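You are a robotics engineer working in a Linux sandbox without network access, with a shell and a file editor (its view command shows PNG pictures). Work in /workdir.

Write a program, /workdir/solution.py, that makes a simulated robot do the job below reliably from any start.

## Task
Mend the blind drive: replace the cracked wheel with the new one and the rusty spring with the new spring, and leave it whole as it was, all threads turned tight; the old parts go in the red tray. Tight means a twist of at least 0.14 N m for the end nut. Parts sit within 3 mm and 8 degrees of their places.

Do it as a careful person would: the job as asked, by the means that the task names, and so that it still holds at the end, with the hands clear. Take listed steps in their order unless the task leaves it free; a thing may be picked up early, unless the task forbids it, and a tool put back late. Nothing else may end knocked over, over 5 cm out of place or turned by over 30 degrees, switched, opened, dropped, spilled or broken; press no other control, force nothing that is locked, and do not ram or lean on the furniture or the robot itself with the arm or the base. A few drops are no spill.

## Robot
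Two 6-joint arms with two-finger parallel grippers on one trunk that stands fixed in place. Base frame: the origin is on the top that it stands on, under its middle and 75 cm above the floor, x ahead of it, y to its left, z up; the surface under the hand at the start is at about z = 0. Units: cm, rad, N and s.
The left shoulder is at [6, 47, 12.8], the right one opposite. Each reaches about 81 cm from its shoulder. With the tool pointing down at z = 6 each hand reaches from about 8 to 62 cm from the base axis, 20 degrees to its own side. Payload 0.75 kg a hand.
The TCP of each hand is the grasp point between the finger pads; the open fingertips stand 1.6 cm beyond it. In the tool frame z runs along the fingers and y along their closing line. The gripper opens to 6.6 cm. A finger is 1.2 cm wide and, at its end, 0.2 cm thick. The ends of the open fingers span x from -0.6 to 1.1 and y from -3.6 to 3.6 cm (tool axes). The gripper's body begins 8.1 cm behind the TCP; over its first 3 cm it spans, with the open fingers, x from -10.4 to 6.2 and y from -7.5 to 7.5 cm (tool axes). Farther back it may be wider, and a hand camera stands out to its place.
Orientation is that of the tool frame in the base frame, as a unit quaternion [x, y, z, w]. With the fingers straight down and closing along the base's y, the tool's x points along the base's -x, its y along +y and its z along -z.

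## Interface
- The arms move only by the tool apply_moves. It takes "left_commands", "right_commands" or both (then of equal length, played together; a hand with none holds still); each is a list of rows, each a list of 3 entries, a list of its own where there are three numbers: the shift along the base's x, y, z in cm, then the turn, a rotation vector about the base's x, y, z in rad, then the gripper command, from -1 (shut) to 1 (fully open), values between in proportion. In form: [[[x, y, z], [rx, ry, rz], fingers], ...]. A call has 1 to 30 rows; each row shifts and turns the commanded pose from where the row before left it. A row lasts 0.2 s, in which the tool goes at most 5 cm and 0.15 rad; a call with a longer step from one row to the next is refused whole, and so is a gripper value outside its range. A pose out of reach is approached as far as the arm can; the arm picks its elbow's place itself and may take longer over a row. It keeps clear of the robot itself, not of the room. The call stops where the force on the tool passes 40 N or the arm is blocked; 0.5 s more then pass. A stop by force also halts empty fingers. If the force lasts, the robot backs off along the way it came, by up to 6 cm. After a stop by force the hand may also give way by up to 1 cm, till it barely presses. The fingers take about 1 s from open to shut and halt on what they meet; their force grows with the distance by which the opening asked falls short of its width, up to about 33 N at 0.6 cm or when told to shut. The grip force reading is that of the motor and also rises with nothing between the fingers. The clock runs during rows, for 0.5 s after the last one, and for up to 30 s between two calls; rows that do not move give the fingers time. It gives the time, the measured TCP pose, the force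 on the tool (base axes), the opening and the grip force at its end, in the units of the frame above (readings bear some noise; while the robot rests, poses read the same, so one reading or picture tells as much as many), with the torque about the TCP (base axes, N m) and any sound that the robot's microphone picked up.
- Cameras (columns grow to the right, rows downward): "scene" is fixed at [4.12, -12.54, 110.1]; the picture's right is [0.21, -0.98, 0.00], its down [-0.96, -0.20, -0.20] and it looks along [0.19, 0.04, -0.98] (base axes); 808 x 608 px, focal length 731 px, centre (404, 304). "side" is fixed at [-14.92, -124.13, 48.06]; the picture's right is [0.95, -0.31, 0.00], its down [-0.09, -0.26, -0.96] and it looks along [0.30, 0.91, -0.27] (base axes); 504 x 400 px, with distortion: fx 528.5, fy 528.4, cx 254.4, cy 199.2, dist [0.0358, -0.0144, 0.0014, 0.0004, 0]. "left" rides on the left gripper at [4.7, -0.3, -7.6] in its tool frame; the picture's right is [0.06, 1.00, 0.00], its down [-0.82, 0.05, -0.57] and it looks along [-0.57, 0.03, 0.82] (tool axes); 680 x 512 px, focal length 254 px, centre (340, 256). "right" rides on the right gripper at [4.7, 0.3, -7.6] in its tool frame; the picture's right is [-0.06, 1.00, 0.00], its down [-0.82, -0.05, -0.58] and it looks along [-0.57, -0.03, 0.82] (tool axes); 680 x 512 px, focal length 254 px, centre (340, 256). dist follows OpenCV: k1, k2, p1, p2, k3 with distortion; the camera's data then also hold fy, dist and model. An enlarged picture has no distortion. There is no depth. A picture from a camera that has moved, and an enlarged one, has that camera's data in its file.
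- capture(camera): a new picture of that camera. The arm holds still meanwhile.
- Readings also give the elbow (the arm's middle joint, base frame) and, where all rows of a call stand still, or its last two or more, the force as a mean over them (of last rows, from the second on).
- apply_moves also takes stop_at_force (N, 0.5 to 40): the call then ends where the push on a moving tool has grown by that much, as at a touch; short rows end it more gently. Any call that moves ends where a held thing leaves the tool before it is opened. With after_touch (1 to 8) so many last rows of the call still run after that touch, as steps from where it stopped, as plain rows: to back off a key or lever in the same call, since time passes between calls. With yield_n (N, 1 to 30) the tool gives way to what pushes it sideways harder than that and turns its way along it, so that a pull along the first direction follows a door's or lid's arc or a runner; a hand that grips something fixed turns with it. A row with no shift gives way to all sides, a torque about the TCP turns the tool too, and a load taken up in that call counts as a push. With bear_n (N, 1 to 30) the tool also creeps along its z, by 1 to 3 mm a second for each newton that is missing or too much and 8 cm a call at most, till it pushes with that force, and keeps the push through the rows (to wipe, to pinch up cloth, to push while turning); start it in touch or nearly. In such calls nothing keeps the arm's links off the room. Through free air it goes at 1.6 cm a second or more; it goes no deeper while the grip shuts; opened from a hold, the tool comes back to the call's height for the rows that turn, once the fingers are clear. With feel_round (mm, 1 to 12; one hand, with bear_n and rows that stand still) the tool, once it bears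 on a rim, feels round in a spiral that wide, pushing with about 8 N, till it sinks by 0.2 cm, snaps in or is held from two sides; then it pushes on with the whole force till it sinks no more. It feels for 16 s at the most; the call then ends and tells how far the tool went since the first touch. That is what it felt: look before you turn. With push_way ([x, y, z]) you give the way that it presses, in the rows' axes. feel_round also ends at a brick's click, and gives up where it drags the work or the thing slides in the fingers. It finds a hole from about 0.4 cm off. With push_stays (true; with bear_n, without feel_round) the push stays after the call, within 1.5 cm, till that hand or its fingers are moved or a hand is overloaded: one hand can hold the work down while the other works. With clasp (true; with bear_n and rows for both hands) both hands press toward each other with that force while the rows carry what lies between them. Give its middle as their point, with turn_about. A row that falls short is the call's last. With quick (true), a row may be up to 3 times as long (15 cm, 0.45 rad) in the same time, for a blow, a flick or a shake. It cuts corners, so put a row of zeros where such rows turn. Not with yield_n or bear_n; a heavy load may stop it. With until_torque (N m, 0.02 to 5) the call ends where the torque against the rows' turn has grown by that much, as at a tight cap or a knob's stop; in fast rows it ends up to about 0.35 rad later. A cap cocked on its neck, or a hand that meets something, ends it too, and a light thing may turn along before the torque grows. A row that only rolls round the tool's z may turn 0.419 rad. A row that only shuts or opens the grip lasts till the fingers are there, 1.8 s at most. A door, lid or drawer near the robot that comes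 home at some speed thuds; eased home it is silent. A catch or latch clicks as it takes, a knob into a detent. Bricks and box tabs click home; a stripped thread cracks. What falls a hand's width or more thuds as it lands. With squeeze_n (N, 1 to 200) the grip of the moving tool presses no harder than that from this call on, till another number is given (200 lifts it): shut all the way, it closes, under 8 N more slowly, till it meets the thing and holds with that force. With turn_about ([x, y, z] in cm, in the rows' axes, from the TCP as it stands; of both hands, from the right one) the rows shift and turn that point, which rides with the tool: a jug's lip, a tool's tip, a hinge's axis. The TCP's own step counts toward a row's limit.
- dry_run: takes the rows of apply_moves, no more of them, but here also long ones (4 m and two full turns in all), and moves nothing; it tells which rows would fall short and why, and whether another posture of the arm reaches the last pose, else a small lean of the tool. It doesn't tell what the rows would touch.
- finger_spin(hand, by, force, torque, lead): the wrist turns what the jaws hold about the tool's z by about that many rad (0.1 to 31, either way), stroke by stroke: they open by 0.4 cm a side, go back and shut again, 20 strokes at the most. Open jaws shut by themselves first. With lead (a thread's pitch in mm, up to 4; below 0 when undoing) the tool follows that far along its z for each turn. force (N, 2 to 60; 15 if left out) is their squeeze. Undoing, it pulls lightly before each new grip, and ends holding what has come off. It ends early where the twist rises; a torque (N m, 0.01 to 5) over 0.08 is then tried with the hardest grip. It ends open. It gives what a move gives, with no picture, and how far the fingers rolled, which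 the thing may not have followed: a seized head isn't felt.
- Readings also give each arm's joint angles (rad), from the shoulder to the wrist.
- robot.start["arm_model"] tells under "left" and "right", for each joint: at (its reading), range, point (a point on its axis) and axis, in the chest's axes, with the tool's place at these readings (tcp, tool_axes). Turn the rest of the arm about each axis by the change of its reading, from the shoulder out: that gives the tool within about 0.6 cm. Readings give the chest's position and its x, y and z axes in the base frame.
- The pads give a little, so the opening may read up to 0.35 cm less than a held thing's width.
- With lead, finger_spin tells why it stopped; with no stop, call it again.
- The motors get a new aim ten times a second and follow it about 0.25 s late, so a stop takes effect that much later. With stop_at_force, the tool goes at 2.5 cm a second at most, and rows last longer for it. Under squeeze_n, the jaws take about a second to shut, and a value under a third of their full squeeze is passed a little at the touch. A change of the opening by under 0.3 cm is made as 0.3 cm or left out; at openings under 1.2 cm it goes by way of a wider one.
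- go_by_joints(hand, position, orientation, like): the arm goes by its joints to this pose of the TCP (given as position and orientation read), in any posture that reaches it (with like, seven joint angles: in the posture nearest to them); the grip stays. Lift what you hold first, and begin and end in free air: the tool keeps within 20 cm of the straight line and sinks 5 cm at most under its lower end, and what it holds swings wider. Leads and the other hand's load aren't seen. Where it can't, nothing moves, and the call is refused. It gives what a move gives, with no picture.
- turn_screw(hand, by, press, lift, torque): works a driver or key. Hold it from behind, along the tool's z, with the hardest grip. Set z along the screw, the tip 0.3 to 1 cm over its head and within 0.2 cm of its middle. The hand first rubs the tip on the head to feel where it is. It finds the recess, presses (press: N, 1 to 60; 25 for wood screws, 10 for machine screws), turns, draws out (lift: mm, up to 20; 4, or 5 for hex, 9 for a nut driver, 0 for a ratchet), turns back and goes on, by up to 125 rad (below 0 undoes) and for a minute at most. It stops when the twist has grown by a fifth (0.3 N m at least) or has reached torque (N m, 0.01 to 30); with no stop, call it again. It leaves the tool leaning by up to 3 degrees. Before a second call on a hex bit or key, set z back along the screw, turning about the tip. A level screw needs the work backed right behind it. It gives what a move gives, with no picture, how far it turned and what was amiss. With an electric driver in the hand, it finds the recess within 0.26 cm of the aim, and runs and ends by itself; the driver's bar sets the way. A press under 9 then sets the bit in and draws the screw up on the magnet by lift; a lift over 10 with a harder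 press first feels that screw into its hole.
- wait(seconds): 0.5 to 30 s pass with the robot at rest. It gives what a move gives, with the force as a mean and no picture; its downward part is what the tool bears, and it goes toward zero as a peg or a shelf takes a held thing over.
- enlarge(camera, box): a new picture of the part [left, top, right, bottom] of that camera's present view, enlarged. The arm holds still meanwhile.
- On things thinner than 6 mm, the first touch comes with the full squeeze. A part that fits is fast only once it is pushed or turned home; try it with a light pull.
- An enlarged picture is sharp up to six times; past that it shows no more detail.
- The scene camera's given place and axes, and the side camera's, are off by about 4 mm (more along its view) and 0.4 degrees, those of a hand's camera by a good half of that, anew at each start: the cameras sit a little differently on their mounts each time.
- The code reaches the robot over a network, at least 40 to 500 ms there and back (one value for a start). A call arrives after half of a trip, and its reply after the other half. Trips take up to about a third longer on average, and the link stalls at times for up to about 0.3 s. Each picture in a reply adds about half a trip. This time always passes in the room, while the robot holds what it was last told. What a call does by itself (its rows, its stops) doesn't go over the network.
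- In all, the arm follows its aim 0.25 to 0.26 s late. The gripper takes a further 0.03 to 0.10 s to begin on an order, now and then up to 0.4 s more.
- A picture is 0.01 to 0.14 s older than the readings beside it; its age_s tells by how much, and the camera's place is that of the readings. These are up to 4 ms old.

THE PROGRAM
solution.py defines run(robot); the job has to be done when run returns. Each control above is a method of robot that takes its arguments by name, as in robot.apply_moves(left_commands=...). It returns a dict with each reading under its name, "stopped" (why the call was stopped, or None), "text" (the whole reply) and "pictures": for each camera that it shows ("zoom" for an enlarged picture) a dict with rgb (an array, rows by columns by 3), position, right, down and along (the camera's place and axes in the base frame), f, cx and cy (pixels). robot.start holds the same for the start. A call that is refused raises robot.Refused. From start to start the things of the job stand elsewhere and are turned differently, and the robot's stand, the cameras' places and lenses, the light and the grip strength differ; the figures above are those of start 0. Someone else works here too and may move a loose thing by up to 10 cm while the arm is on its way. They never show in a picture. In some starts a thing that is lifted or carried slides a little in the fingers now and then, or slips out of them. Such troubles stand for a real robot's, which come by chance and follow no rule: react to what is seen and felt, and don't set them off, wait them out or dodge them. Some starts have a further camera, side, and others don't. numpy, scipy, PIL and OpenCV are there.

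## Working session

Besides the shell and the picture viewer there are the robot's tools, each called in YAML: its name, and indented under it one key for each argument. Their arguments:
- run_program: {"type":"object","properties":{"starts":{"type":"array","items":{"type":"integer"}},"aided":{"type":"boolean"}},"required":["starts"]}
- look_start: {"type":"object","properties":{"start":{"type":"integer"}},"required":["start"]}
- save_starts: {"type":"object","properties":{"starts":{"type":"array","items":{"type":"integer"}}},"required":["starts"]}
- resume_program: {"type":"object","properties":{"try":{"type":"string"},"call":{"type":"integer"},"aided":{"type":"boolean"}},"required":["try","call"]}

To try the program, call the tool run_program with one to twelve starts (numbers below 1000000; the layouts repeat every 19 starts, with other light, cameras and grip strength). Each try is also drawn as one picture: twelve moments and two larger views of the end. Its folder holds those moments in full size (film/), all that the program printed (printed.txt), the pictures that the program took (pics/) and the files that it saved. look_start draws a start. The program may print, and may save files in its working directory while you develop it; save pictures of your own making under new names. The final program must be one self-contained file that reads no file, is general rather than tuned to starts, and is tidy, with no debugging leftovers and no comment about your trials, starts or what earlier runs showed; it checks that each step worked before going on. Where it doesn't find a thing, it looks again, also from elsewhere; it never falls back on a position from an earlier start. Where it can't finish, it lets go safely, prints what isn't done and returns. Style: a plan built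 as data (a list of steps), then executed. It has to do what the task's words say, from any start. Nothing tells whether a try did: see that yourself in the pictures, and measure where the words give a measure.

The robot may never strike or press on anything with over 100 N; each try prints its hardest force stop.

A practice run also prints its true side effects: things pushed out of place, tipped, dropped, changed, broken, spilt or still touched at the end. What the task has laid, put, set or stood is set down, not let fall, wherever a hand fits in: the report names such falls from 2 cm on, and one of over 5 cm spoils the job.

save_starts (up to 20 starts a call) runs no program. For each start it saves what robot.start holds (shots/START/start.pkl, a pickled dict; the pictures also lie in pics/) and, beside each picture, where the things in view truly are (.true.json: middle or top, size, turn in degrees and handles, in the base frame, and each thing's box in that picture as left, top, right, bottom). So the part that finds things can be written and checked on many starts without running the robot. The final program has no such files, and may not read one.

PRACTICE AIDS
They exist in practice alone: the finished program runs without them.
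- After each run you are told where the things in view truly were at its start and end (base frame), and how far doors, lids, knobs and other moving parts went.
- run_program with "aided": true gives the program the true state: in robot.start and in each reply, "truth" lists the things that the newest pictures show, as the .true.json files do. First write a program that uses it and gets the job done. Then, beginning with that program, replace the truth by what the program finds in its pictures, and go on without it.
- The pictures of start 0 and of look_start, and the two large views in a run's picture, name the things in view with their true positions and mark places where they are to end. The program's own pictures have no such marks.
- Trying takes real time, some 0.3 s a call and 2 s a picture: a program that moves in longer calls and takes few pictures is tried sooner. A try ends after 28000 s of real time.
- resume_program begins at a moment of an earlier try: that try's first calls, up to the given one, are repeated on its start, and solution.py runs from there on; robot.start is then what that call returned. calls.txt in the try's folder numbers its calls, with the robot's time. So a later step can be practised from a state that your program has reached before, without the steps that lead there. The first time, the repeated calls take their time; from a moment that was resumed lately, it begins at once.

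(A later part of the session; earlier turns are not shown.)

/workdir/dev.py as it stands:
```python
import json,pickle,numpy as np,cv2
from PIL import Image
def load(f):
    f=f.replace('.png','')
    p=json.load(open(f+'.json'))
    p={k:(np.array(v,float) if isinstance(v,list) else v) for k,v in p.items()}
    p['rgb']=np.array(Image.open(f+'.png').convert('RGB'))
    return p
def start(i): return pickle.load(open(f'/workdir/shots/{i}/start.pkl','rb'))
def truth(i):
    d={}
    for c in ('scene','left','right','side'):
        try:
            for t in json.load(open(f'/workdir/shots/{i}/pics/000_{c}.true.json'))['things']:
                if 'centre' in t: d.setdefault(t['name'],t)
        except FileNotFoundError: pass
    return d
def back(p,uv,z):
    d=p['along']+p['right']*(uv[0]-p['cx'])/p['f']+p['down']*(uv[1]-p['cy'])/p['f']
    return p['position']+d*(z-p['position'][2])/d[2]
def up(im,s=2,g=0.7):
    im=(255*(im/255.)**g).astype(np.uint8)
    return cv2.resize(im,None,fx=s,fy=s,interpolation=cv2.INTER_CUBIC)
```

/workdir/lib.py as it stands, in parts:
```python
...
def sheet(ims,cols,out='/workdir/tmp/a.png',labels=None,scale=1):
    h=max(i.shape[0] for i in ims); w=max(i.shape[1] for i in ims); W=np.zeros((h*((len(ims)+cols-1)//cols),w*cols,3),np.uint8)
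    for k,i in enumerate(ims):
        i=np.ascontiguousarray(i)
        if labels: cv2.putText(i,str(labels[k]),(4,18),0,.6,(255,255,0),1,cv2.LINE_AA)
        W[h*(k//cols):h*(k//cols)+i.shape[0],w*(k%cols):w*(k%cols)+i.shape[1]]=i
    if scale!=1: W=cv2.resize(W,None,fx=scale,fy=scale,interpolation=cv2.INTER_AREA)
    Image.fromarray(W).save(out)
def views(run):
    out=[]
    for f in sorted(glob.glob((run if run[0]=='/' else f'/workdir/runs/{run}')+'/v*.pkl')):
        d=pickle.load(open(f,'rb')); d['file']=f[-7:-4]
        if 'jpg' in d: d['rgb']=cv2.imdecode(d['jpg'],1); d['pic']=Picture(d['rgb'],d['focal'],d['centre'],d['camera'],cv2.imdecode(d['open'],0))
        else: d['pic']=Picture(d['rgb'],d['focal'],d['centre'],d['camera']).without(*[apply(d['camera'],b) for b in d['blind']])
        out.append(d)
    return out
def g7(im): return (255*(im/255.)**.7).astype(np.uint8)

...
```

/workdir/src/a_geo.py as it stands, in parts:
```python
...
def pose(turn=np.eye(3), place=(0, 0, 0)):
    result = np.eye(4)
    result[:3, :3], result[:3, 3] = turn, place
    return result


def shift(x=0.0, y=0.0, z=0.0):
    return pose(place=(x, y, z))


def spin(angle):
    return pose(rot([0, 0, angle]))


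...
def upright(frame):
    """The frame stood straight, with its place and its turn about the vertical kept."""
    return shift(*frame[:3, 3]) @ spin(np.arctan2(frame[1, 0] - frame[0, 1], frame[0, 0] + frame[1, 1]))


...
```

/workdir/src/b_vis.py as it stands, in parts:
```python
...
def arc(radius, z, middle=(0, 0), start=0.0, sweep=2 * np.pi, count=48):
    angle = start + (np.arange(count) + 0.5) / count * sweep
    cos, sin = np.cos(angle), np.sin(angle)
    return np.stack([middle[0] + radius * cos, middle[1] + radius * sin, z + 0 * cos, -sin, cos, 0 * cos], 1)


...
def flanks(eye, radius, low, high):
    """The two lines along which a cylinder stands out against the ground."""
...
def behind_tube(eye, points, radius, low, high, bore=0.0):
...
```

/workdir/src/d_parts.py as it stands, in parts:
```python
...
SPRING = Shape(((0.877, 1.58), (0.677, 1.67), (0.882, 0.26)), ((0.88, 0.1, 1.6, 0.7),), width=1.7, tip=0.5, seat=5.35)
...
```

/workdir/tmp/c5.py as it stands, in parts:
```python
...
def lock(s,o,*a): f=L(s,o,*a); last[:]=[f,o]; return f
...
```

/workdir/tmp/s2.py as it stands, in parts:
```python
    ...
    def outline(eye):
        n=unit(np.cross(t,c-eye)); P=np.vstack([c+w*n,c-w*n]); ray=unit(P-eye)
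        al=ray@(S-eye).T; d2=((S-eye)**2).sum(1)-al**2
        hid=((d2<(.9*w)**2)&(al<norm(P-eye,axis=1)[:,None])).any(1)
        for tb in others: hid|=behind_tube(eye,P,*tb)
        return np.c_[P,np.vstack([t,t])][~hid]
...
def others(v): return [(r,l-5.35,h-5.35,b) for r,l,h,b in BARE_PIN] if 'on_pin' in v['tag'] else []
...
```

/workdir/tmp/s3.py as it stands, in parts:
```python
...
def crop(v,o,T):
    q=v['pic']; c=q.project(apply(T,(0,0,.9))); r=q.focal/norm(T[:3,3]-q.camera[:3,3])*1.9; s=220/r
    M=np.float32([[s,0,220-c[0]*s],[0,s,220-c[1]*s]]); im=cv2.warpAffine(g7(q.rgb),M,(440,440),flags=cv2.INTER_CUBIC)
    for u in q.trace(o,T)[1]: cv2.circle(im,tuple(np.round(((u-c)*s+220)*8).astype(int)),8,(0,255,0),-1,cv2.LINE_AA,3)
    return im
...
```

View /workdir/tmp/a.png

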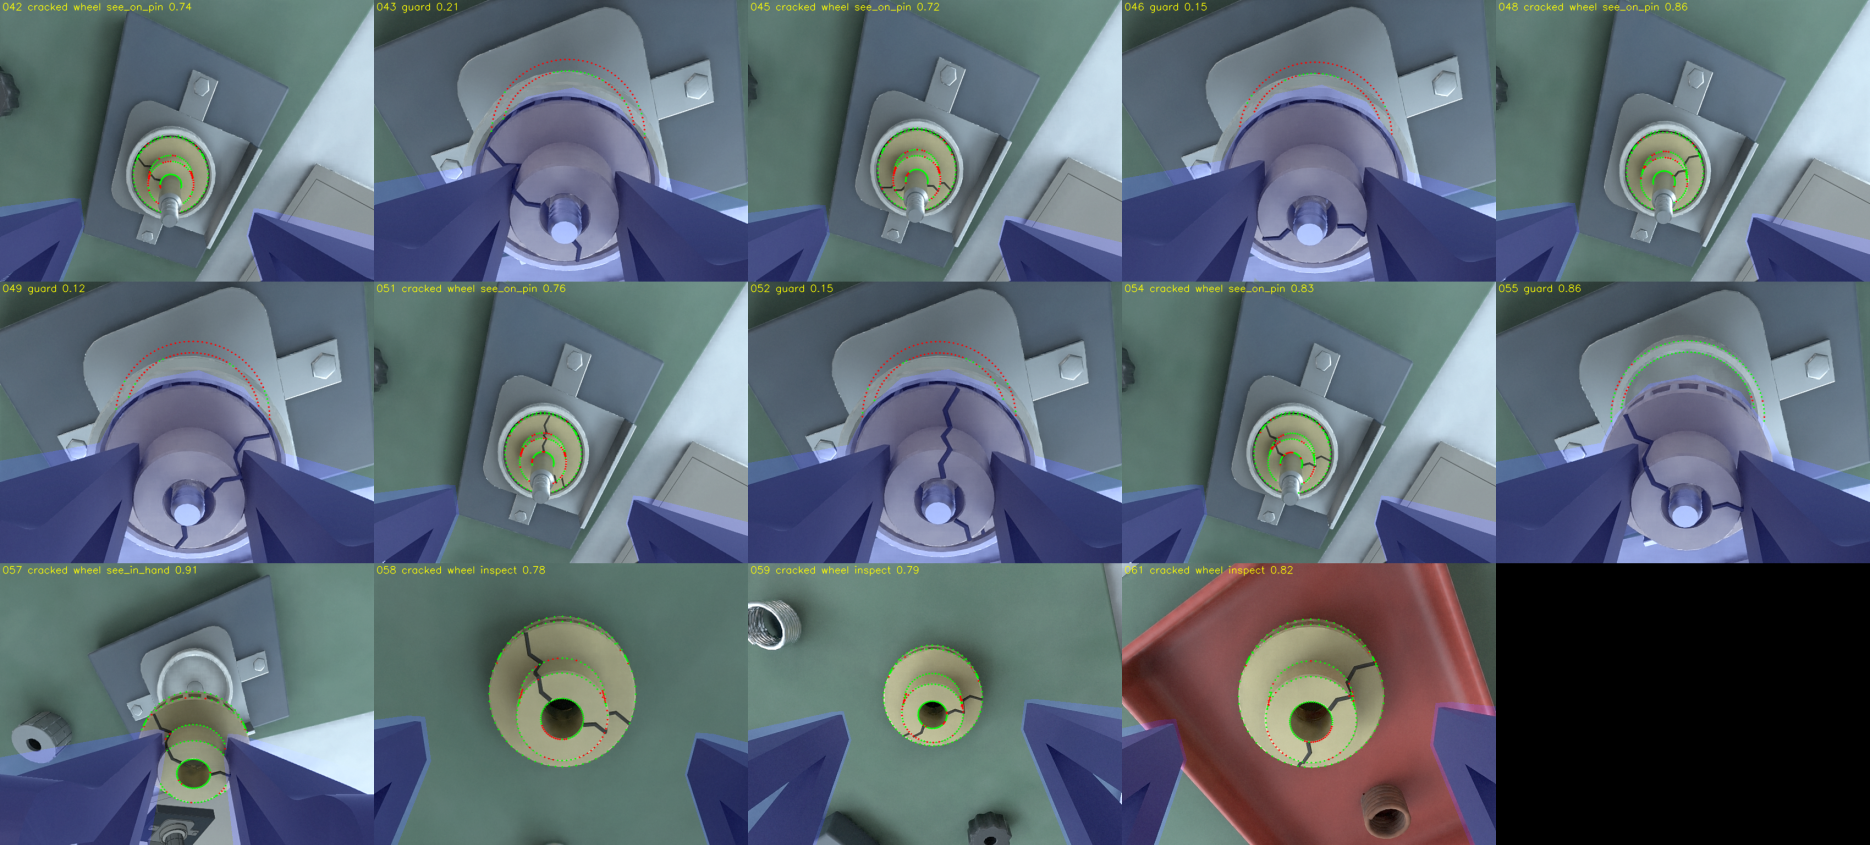

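```bash
cd /workdir && sed -n 194,290p runs/011_start4/trace.txt | cut -c1-150; tail -30 runs/011_start4/printed.txt; python3 - <<'E'
from lib import *
V=[v for v in views('011_start4') if v['call']>=166]
seen=set(); W=[]
for v in V:
    if v['call'] not in seen: seen.add(v['call']); W.append(v)
sheet([g7(v['rgb']) for v in W],4,labels=['%d %s'%(v['call'],v['tag']) for v in W],scale=.7)
E
```

```text
[177]    see block 0.68 172 at [25.6  -6.93  0.79] tilt [-2.7 -1.1] off [-3.2 -1.9  1.8  1.1 -2.7  0.1]
[177]    see cracked wheel see_in_hand 0.88 168 at [25.51 -6.93 13.12] tilt [-0.3 -0.7] off [ 0.5  0.4 -0.2  0.2 -0.4 -0. ]
[177] ===== cracked wheel hand -> tray
[178] r move [ 25.66 -22.85  21.1 ]  miss [ 0.1  0.3  1.2 -0.  -0.2 -0.1] F [2. 2. 1.] open 2.64
[179]    tray True [ 24.4 -24.8   0.6] 87.0
[180] r move [ 24.22 -27.12   8.48]  miss [-0.4 -1.7  1.   0.1 -0.2  0.2] F [-0.  1.  2.] open 2.64
[181] r move [ 24.22 -27.12   4.98]  miss [-0.6  0.6  0.2  0.2 -0.2  0. ] F [1. 1. 2.] open 2.64
[182] r move [ 24.22 -27.12   4.08] touch miss [-0.5  0.1  0.4  0.  -0.1  0.1] F [-1.  0.  6.] open 2.64
[183] r move [ 24.22 -27.12   3.78] touch miss [ 0.4  1.   3.2  0.2 -0.3  0.1] F [-1. -2. 14.] open 2.64
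[184] r move [ 24.22 -27.12   3.48] touch miss [ 1.   1.7  4.7  0.4 -0.4  0. ] F [-1. -2. 18.] open 2.64
[186] r fingers (4.0,) 4.05
[187] r move [ 24.31 -26.93   6.19]  miss [-0.8 -1.2  0.5 -0.  -0.   0.2] F [-1. -0. -2.] open 4.05
[188] r move [ 24.42 -26.9    7.  ]  miss [ 0.2  0.1 -0.7  0.   0.1  0.2] F [-1. -0. -2.] open 6.59
[189]    see cracked wheel inspect 0.72 191 at [ 24.39 -26.95   1.2 ] tilt [ 0.2 -0.1] off [-0.3 -0.6  2.3  0.1  0.2  0. ]
[189] ===== new wheel unknown -> pin
[190] r move [ 28.   -43.72  21.  ]  miss [-0.2 -0.9  0.6 -0.2 -0.2  0. ] F [-1. -0. -2.] open 6.59
[192] l move [22.73  0.58 19.6 ]  miss [-1.6 -3.5 -9.3  0.7  0.5  0.1] F [-2.  6. -3.] open 6.59
[193]    see block 0.73 314 at [24.7  -7.1   0.67] tilt [0.7 0.3] off [-6.5 -0.5  0.7 -0.3  0.7  1. ]
[194]    see block 0.74 319 at [25.57 -6.96  0.57] tilt [-0.   0.1] off [-0.1 -0.  -0.3 -0.1 -0.  -0. ]
[195] l move [23.92 24.14  7.  ]  miss [ 1.   0.4  2.6 -0.4 -0.1  0. ] F [ 0. -0.  3.] open 6.59
[196]    see new wheel inspect 0.87 234 at [24.52 24.13  0.62] tilt [-0.   0.2] off [ 6.1 -0.1 -0.1 -0.2 -0.  -0. ]
[196] ===== new wheel table -> pin
[197] l move [24.52 24.13  7.  ]  miss [-0.9 -0.8 -1.3  0.2 -0.1  0.1] F [-2.  3.  0.] open 6.59
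[198]    see new wheel inspect 0.82 218 at [24.55 24.14  0.62] tilt [-0.1  0. ] off [ 0.2  0.1 -0.  -0.  -0.1  0. ]
[199] l move [24.55 24.14  5.55]  miss [ 0.2 -0.4  0.1  0.1  0.2 -0.1] F [ 0. -0.  1.] open 4.1
[200] l move [24.55 24.14  4.5 ]  miss [ 0.2  0.5 -0.1 -0.1 -0.1 -0.3] F [ 0. -0.  2.] open 4.1
[201] l move [24.55 24.14  3.9 ]  miss [ 0.2  0.5  0.1 -0.  -0.2 -0.3] F [ 0. -0.  2.] open 4.1
[202] l move [24.55 24.14  3.6 ]  miss [ 0.7  0.7  0.4 -0.1 -0.3  0.1] F [ 0. -0.  2.] open 4.1
[203] l fingers (0,) 2.7
[204] l move [24.5  24.19  7.56]  miss [ 0.7 -0.1  0.3 -0.1 -0.2 -0.1] F [ 1. -0. -2.] open 2.72
[204] ===== new wheel hand -> pin
[205]    spot [11.2  5.6  0.6]
[206] l move [11.14  5.6   8.04]  miss [ 35.   49.1  82.9   0.3   0.  -17.9] F [-0.  2. -2.] open 2.72
[207] l fingers (0,) 2.72
[207] ===== new wheel hand -> pin
[208]    spot [11.2  5.6  0.6]
[210] l move [11.14  5.6   8.04]  miss [ 35.2  48.5  83.    0.    0.  -17.9] F [-0. -0. -0.] open 2.72
[211] l fingers (0,) 2.72
[211] ===== new wheel hand -> pin
[212]    spot [11.2  5.6  0.6]
[214] l move [11.14  5.6   8.04]  miss [ 35.2  48.4  83.    0.    0.  -17.9] F [0. 1. 0.] open 2.72
[215] l fingers (0,) 2.72
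[215] ===== new wheel hand -> pin
[216]    spot [11.2  5.6  0.6]
[218] l move [11.14  5.6   8.04]  miss [ 35.3  48.4  83.    0.    0.  -17.9] F [ 0.  1. -0.] open 2.72
[219] l fingers (0,) 2.72
[219] ===== new wheel hand -> pin
[220]    spot [11.2  5.6  0.6]
[222] l move [11.14  5.6   8.04]  miss [ 35.3  48.3  83.    0.    0.  -17.9] F [-0.  1. -1.] open 2.72
[223] l fingers (0,) 2.72
[223] ===== new wheel hand -> pin
[224]    spot [11.2  5.6  0.6]
[226] l move [11.14  5.6   8.04]  miss [ 35.4  48.2  83.    0.    0.  -17.9] F [-0.  1. -0.] open 2.72
[227] l fingers (0,) 2.72
[125 238s] tube adapter hand -> table
[139 261s] rusty spring pin -> tray
[151 285s] rusty spring hand -> tray
[164 306s] cracked wheel pin -> tray
[177 329s] cracked wheel hand -> tray
[189 348s] new wheel unknown -> pin
[196 364s] new wheel table -> pin
[204 377s] new wheel hand -> pin
new wheel: the left arm was stopped: it fell short
[207 383s] new wheel hand -> pin
new wheel: the left arm was stopped: it fell short
[211 387s] new wheel hand -> pin
new wheel: the left arm was stopped: it fell short
[215 391s] new wheel hand -> pin
new wheel: the left arm was stopped: it fell short
[219 395s] new wheel hand -> pin
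new wheel: the left arm was stopped: it fell short
[223 399s] new wheel hand -> pin
new wheel: the left arm was stopped: it fell short
Traceback (most recent call last):
  File "solution.py", line 1323, in run
    F.bring(F.parts[name],goal)
    ~~~~~~~^^^^^^^^^^^^^^^^^^^^
  File "solution.py", line 1051, in bring
    raise Trouble(f'the {part.name} did not get to the {goal}')
<run_path>.Trouble: the new wheel did not get to the pin
```

View /workdir/tmp/a.png

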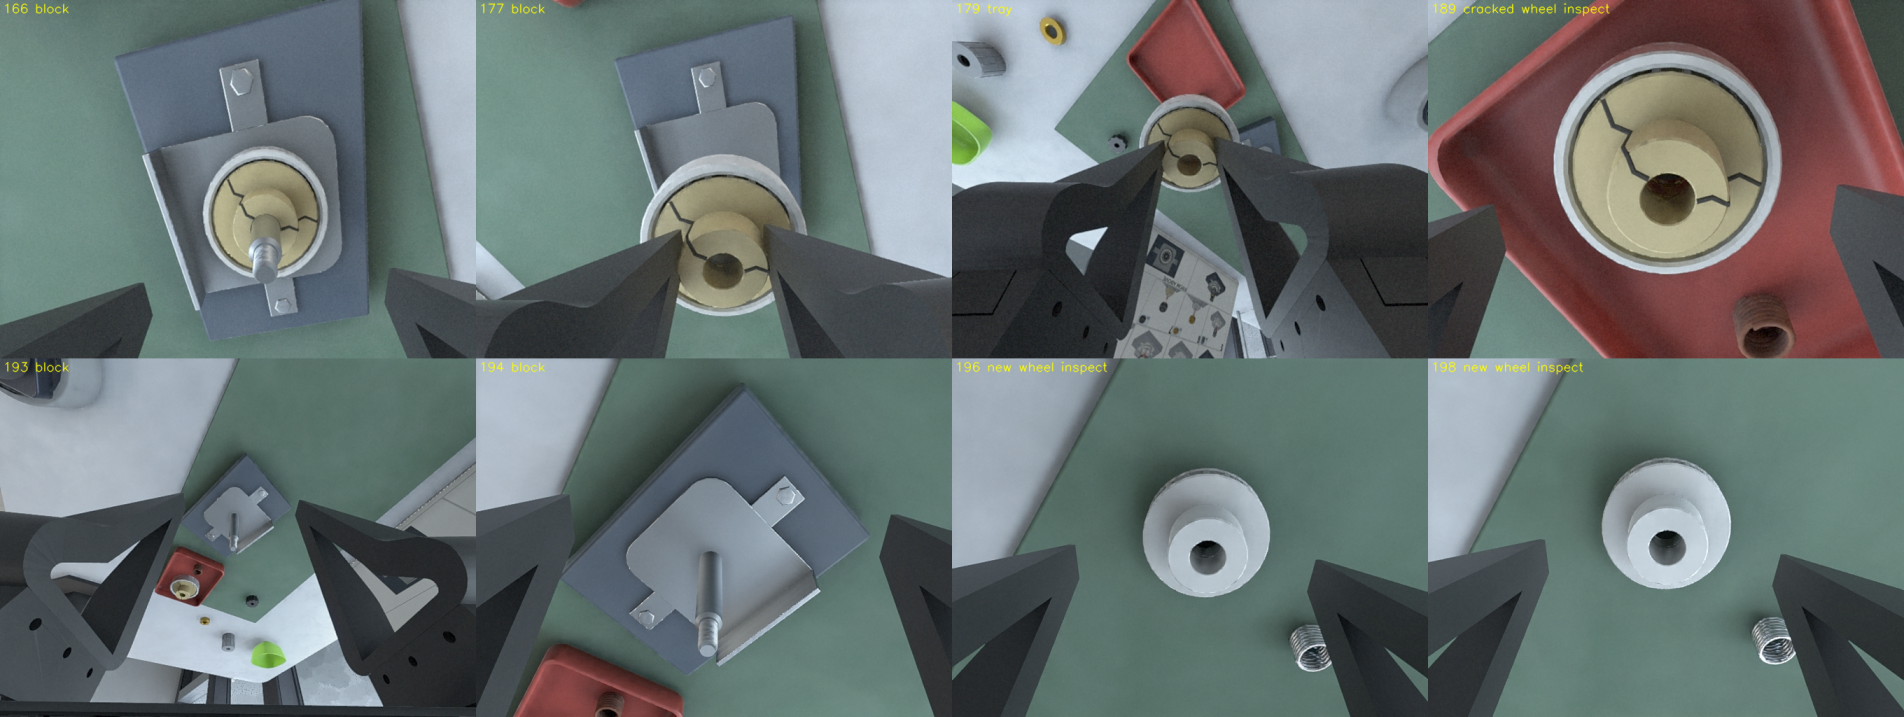

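```bash
cd /workdir && grep -n -A32 "screw down" runs/013_start19/printed.txt | cut -c1-170; grep -n -A45 "end nut hand -> pin" runs/013_start19/trace.txt | cut -c1-150 | head -75
```

```text
42:[511 889s] screw down
43-[521 917s] stroke 0 nut z 9.383 q -2.790 twist -0.106 hand z 11.635 False None
44-[529 936s] stroke 1 nut z 9.265 q -2.797 twist -0.089 hand z 11.493 False None
45-[537 955s] stroke 2 nut z 9.153 q -2.788 twist -0.063 hand z 11.554 False None
46-[545 971s] stroke 3 nut z 9.038 q -2.795 twist -0.086 hand z 11.282 False None
47-[553 990s] stroke 4 nut z 8.908 q -2.792 twist -0.093 hand z 11.287 False None
48-[561 1009s] stroke 5 nut z 8.823 q -2.795 twist -0.115 hand z 11.250 False None
49-   STOP 571 stopped in row 26 (left hand): the torque grew by the amount asked; the commanded pose is now the measured one
50-[571 1043s] stroke 6 nut z 8.710 q -1.461 twist 0.152 hand z 11.023 True stopped in row 26 (left hand): the torque grew by the amount asked; the commanded pose is now 
51-[572 1044s] held q -1.4614 twist 0.122
52-[573 1045s] held q -1.4606 twist 0.089
53-[580 1054s] nut z 8.630 yaw 1.66 block yaw -88.65 [36.15 15.81] twist -0.049
54-[581 1055s]   q 0.9428 aim 0.9342 twist -0.246 2.69
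55-[582 1056s]   q 0.9184 aim 0.9042 twist -0.232 2.69
56-[583 1058s]   q 0.8827 aim 0.8742 twist -0.274 2.69
57-[584 1059s]   q 0.8593 aim 0.8442 twist -0.241 2.69
58-[585 1060s]   q 0.8252 aim 0.8142 twist -0.280 2.69
59-[586 1061s]   q 0.7934 aim 0.7842 twist -0.270 2.69
60-[587 1062s]   q 0.7632 aim 0.7542 twist -0.275 2.68
61-[588 1063s]   q 0.7325 aim 0.7242 twist -0.309 2.68
62-[594 1070s] nut z 8.643 yaw 2.16 block yaw -88.72 [36.16 15.82] twist 0.042
63-[595 1071s]   q 0.9557 aim 0.9455 twist -0.306 2.76
64-[596 1073s]   q 0.9248 aim 0.9155 twist -0.237 2.76
65-[597 1074s]   q 0.8993 aim 0.8855 twist -0.272 2.76
66-[598 1075s]   q 0.8769 aim 0.8555 twist -0.343 2.76
67-[599 1076s]   q 0.8465 aim 0.8255 twist -0.354 2.76
68-[600 1077s]   q 0.8092 aim 0.7955 twist -0.258 2.75
69-[601 1078s]   q 0.7749 aim 0.7655 twist -0.265 2.74
70-[602 1079s]   q 0.7393 aim 0.7355 twist -0.195 2.74
71-[603 1081s]   q 0.7112 aim 0.7055 twist -0.159 2.72
72-[604 1082s]   q 0.6814 aim 0.6755 twist -0.219 2.7
73-[605 1083s]   q 0.6524 aim 0.6455 twist -0.297 2.68
74-[606 1084s]   q 0.6316 aim 0.6155 twist -0.395 2.68
527:[483] ===== end nut hand -> pin
528-[484] l move [36.39 15.65 16.45]  miss [-0.6  1.4 -1.3  0.4  0.2 -0.2] F [-4.  3. -1.] open 2.77
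529-[485]    see block 0.94 270 at [36.3  15.86  0.61] tilt [-0.3  0.3] off [-0.3  0.9  0.1 -0.3 -0.3 -0. ]
530-[485]    see end nut see_in_hand 0.67 134 at [36.24 15.87 14.6 ] tilt [0.3 0.2] off [-0.2 -0.5 -0.  -0.6  0.1  0.8]
531-[486] l move [36.38 15.69 13.91]  miss [-0.1 -1.1 -0.1 -0.3  0.4 -0.2] F [ 1. -1.  2.] open 2.77
532-[487] l move [36.38 15.69 13.31]  miss [-0.2 -0.5  0.5  0.2  0.1 -0.2] F [ 2. -0.  2.] open 2.77
533-[488]    see block 0.96 248 at [36.27 15.77  0.58] tilt [-0.1  0.2] off [-0.1 -0.4 -0.2 -0.2 -0.1 -0.1]
534-[488]    see end nut see_in_hand 0.66 131 at [36.28 15.87 11.65] tilt [ 0.3 -0.3] off [-0.1  0.2  0.4 -0.   0.3  0. ]
535-[489] l move [36.35 15.69 13.07]  miss [ 0.1  0.6 -0.9  0.3 -0.1  0. ] F [ 5. -4.  0.] open 2.77
536-[490] l move [36.35 15.69 12.87]  miss [-0.1  0.5  0.7  0.  -0.2 -0.1] F [ 3. -3.  1.] open 2.77
537-[491] l move [36.35 15.69 12.72]  miss [ 0.2  0.7  0.  -0.1 -0.3 -0. ] F [-1.  1.  1.] open 2.77
538-[492] l move [36.35 15.69 12.03] touch miss [ 0.3 -0.   4.2 -0.1 -0.3  0.1] F [-1.  0.  9.] open 2.76
539-[493] l fingers (0,) 2.76
540-[494] l move [36.35 15.69 16.5 ] touch miss [ 0.5 -0.1  0.8 -0.1 -0.2  0.1] F [ 0.  0. -2.] open 2.76
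541:[494] ===== end nut hand -> pin
542-[495] l move [36.35 15.69 16.41]  miss [ 1.2 -0.2  0.9 -0.3 -0.3  0.5] F [0. 1. 1.] open 2.76
543-[496]    see block 0.95 285 at [36.24 15.86  0.63] tilt [0.1 0.1] off [ 0.3  0.3  0.3 -0.1  0.1  0. ]
544-[496]    see end nut see_in_hand 0.72 142 at [36.41 15.74 14.77] tilt [-0.5 -0.6] off [ 0.1 -0.2 -0.6  0.7 -0.1  4.6]
545-[497] l move [36.34 15.74 13.93]  miss [-0.3 -0.3 -0.5  0.1 -0.1 -0.1] F [ 1. -1.  1.] open 2.76
546-[498] l move [36.34 15.74 13.33]  miss [ 0.4  0.1 -0.2 -0.1 -0.1 -0.1] F [ 0. -1.  0.] open 2.76
547-[499]    see block 0.96 250 at [36.22 15.87  0.57] tilt [-0.1  0.1] off [-0.2  0.2 -0.3 -0.1 -0.1 -0. ]
548-[499]    see end nut see_in_hand 0.75 147 at [36.33 15.88 11.64] tilt [0.2 0.2] off [-0.1  0.2  0.5 -0.2  0.2 -0.1]
549-[500] l move [36.34 15.72 13.08]  miss [ 0.9  0.5 -0.2 -0.3 -0.1  0. ] F [ 0. -0.  2.] open 2.76
550-[501] l move [36.34 15.72 12.88]  miss [ 0.3  0.1 -0.1 -0.2  0.  -0. ] F [0. 0. 2.] open 2.76
551-[502] l move [36.34 15.72 12.73]  miss [-0.4 -0.4 -0.  -0.   0.1 -0. ] F [0. 1. 2.] open 2.76
552-[503] l move [36.34 15.72 12.04] touch miss [-0.3 -0.3  1.2 -0.2  0.1  0.1] F [ 1. -0.  1.] open 2.76
553-[504] l move [36.34 15.72 11.74] touch miss [-0.7 -0.5 -0.4 -0.2  0.1 -0.1] F [1. 0. 7.] open 2.76
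554-[505] l move [36.34 15.72 11.44] touch miss [-0.7 -0.5  2.5 -0.2  0.1 -0.1] F [-2.  3.  9.] open 2.76
555-[506] l move [36.34 15.72 11.14] touch miss [-0.6 -0.5  5.4 -0.2 -0.1 -0.1] F [-2.  2. 12.] open 2.76
556-[508] l fingers (4.0,) 3.95
557-[509] l move [36.35 15.58 13.51]  miss [ 0.7 -0.7  0.2 -0.2 -0.2  0.1] F [ 0.  0. -4.] open 3.95
558-[510] l move [36.22 15.86 14.11]  miss [-0.6 -1.1  1.1 -0.1 -0.2  0. ] F [ 4. -4.  0.] open 6.55
559-[511]    see block 0.97 352 at [36.22 15.83  0.63] tilt [-0.  0.] off [-0.1 -0.3  0.3 -0.  -0.   0. ]
560-[511]    see end nut see_on_pin 0.77 191 at [36.18 15.88 10.15] tilt [0.3 1. ] off [ 0.3  0.8  1.4 -0.9  0.5  6.1]
561-[513] l move [36.21 15.84 14.11]  miss [ 0.7 -1.1 -0.6  0.1  0.2 -0.3] F [ 1. -1.  2.] open 6.55
562-[514]    see block 0.92 347 at [36.19 15.77  0.58] tilt [-0.1 -0.1] off [-0.3 -0.8 -0.2  0.1 -0.1  0.1]
563-[514]    see end nut see_on_pin 0.74 184 at [36.2  15.75  9.98] tilt [-0.4  0.7] off [ 0.4 -0.6 -1.7  0.3 -0.7  0. ]
564-[515] l move [36.19 15.77 13.41]  miss [ 1.2 -0.   1.   0.3  0.  -0.1] F [-1.  1.  1.] open 4.06
565-[516] l move [36.19 15.77 12.51]  miss [ 0.4  0.6 -1.4  0.3  0.1  0.4] F [ 1. -1.  1.] open 4.06
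566-[517] l move [36.19 15.77 12.01]  miss [-0.9 -0.6 -1.1 -0.2  0.1 -0.2] F [-0. -0.  0.] open 4.06
567-[518] l move [36.19 15.77 11.81]  miss [ 0.3 -1.   0.7 -0.2 -0.3 -0.2] F [0. 0. 1.] open 4.06
568-[519] l fingers (0,) 2.68
569-[520] l move [36.25 15.74 11.69] touch miss [-0.  -0.1  0.7 -0.  -0.  -0. ] F [-0. -1. 10.] open 2.68
570-[521] l roll -5.57 to -2.790 went [ 0.5  0.8 -1.2] twist -0.106 F [ 0. -1.  2.] open 2.68 False
571-[522] l fingers (4.1,) 4.08
572-[523] l roll 5.60 to 2.793 went [ 0.1  1.4 -2.9] twist 0.057 F [-2.  3.  0.] open 4.08 False
573-[524]    see block 0.91 301 at [36.19 15.77  0.57] tilt [-0. -0.] off [ 0.  -0.1 -0.3  0.  -0.  -0. ]
574-[524]    see end nut see_on_pin 0.81 202 at [36.2  15.76  9.87] tilt [-0.5  0.5] off [ 0.1  0.1 -0.1  0.2 -0.   0.9]
575-[525] l move [36.18 15.77 11.7 ]  miss [ 2.7  0.7  1.   0.  -0.2  0.2] F [ 1. -1. -2.] open 4.08
576-[526] l move [36.18 15.77 11.7 ]  miss [-0.8  0.2 -0.9  0.   0.   0. ] F [ 3. -4.  1.] open 4.08
577-[527] l fingers (0,) 2.76
578-[528] l move [36.17 15.88 11.54] touch miss [-0.1 -0.   0.7 -0.1 -0.2 -0. ] F [ 2. -1.  2.] open 2.76
579-[529] l roll -5.57 to -2.797 went [-0.2  0.1 -1.1] twist -0.089 F [ 4. -3. -0.] open 2.76 False
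580-[530] l fingers (4.1,) 4.06
581-[531] l roll 5.60 to 2.786 went [-1.   1.1 -1. ] twist 0.045 F [-0. -0.  0.] open 4.06 False
582-[532]    see block 0.90 313 at [36.15 15.79  0.62] tilt [-0.  0.] off [-0.4  0.2  0.2 -0.  -0.  -0. ]
583-[532]    see end nut see_on_pin 0.77 195 at [36.14 15.78  9.75] tilt [-0.   0.5] off [-0.2  0.  -0.  -0.   0.5  1.3]
584-[533] l move [36.14 15.79 11.58]  miss [-0.4  0.7  1.3  0.2  0.4  0.1] F [-3.  2. -0.] open 4.06
585-[534] l move [36.14 15.79 11.58]  miss [ 1.1 -0.1  1.6  0.  -0.2  0.1] F [ 3. -1.  1.] open 4.06
586-[535] l fingers (0,) 2.72
```

```bash
cd /workdir && cat > tmp/s5.py <<'E'
import sys; sys.path.insert(0,'/workdir'); sys.path.insert(0,'/workdir/tmp')
from s2 import *
rng=np.random.default_rng(0)
Z={'072':(25.50,-.5,.34),'073':(25.2,-.8,.35)}
for v in V:
    T=upright(v['pose']); 
    if v['file'] in('075','077'): continue
    if v['file'] in Z: T=shift(*Z[v['file']])
    R=[]
    for k in range(16):
        d=rng.uniform(-1,1,3)*([1.5,1.5,.4] if 'inspect' in v['tag'] else [.2,.2,.2])
        f=v['pic'].lock(SPRING.outline(others(v)),[shift(*d)@T],2.5 if 'inspect' in v['tag'] else .5,(.5,.5,.5,.01,.01,.001),(25,55))
        R.append(np.r_[(f.pose[:3,3]-T[:3,3])*10,f.support])
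    R=np.array(R); print(v['file'],v['tag'],'median',np.median(R,0).round(2),'min',R.min(0).round(2),'max',R.max(0).round(2))
E
python3 tmp/s5.py
```

```text
032 rusty spring see_on_pin median [-0.05 -0.06 -0.39  0.77] min [-0.06 -0.08 -0.47  0.76] max [-0.05 -0.05 -0.32  0.77]
034 rusty spring see_in_hand median [-0.05 -0.09 -0.09  0.57] min [-0.06 -0.09 -0.11  0.55] max [-0.04 -0.08 -0.05  0.58]
035 rusty spring inspect median [-0.01 -0.02 -0.06  0.6 ] min [-0.03 -0.04 -0.17  0.58] max [0.01 0.   0.05 0.62]
038 rusty spring inspect median [-0.02  0.02  0.05  0.72] min [-0.02  0.02  0.05  0.72] max [-0.02  0.02  0.05  0.72]
040 rusty spring inspect median [-0.    0.04  0.02  0.68] min [-0.01  0.01 -0.02  0.65] max [0.01 0.04 0.07 0.71]
072 new spring inspect median [-0.38 -0.77  0.08  0.69] min [-0.39 -0.77  0.06  0.69] max [-0.38 -0.76  0.09  0.71]
073 new spring inspect median [-0.64  0.72 -1.13  0.61] min [-1.16 -0.81 -2.17  0.56] max [-0.02  1.76  3.62  0.63]
032 rusty spring see_on_pin median [-0.13  0.16  1.71  0.65] min [-0.13  0.14  1.55  0.64] max [-0.12  0.19  1.79  0.66]
034 rusty spring see_in_hand median [0.06 1.19 0.65 0.65] min [0.05 1.18 0.62 0.64] max [0.06 1.2  0.67 0.66]
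036 rusty spring inspect median [-0.01  0.02  0.11  0.61] min [-0.03 -0.    0.06  0.58] max [-0.01  0.05  0.15  0.63]
```

```bash
cd /workdir && cat > tmp/s6.py <<'E'
import sys; sys.path.insert(0,'/workdir'); sys.path.insert(0,'/workdir/tmp')
from s2 import *
sys.argv=sys.argv[:1]
from s3 import crop
rng=np.random.default_rng(0)
def coil(r,z):
    a=arc(r,z,count=60); a[:,2]+=np.linspace(-.5,.5,60)*.226; return a
def model(others,ro=.885,ri=.67):
    rings=[coil(ro,1.577),coil(ri,1.577),coil(ro,.223)]
    def outline(eye):
        e=np.vstack(rings+[flanks(eye,ro,.2,1.5)])
        return e[~np.any([behind_tube(eye,e[:,:3],*t) for t in [(.87,.3,1.46,.69),*others]],0)]
    return outline
Z={'072':(25.50,-.5,.34),'073':(25.2,-.8,.35)}
ims=[]
for v in V:
    T=upright(v['pose']); o=model(others(v))
    if v['file'] in('075','077'): continue
    if v['file'] in Z: T=shift(*Z[v['file']])
    R=[]
    for k in range(12):
        d=rng.uniform(-1,1,3)*([1.5,1.5,.4] if 'inspect' in v['tag'] else [.2,.2,.2]); y=rng.uniform(0,1)
        f=v['pic'].lock(o,[shift(*d)@T@spin(y+k*np.pi/4) for k in range(8)],2.5 if 'inspect' in v['tag'] else .5,(.5,.5,.5,.01,.01,.3),(25,55))
        R.append(np.r_[(f.pose[:3,3]-T[:3,3])*10,f.support])
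    R=np.array(R); print(v['file'],v['tag'],'median',np.median(R,0).round(2),'min',R.min(0).round(2),'max',R.max(0).round(2)); ims.append(crop(v,o,f.pose))
sheet(ims,4)
E
python3 tmp/s6.py
```

```text
032 rusty spring see_on_pin median [-0.06 -0.07  0.08  0.82] min [-0.07 -0.34 -0.46  0.8 ] max [ 0.03 -0.05  0.37  0.84]
034 rusty spring see_in_hand median [ 0.02 -0.28  0.83  0.61] min [-0.16 -0.3   0.72  0.57] max [ 0.05 -0.18  1.28  0.68]
035 rusty spring inspect median [-0.12  0.08  0.36  0.63] min [-0.15  0.02  0.05  0.58] max [-0.09  0.11  1.45  0.74]
038 rusty spring inspect median [ 0.24  0.34 -0.9   0.64] min [-0.09 -0.11 -1.5   0.58] max [0.3  0.41 0.78 0.74]
040 rusty spring inspect median [ 0.51  1.38 -3.45  0.52] min [ 0.01 -0.33 -3.73  0.49] max [0.61 1.65 1.17 0.73]
072 new spring inspect median [-0.39 -0.68  0.43  0.63] min [-0.41 -0.74 -3.18  0.62] max [-0.13  0.17  0.64  0.71]
073 new spring inspect median [-0.8   0.76 -0.43  0.62] min [-0.89  0.05 -2.56  0.55] max [-0.54  1.01  1.34  0.69]
032 rusty spring see_on_pin median [0.05 0.34 1.26 0.66] min [-0.13  0.13  0.79  0.64] max [0.13 0.43 1.93 0.69]
034 rusty spring see_in_hand median [-0.25  0.73  1.53  0.82] min [-0.26  0.71  1.36  0.8 ] max [-0.23  0.77  1.67  0.85]
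036 rusty spring inspect median [-0.04 -0.02 -0.36  0.61] min [-0.08 -0.18 -2.29  0.51] max [0.32 1.08 0.72 0.69]
```

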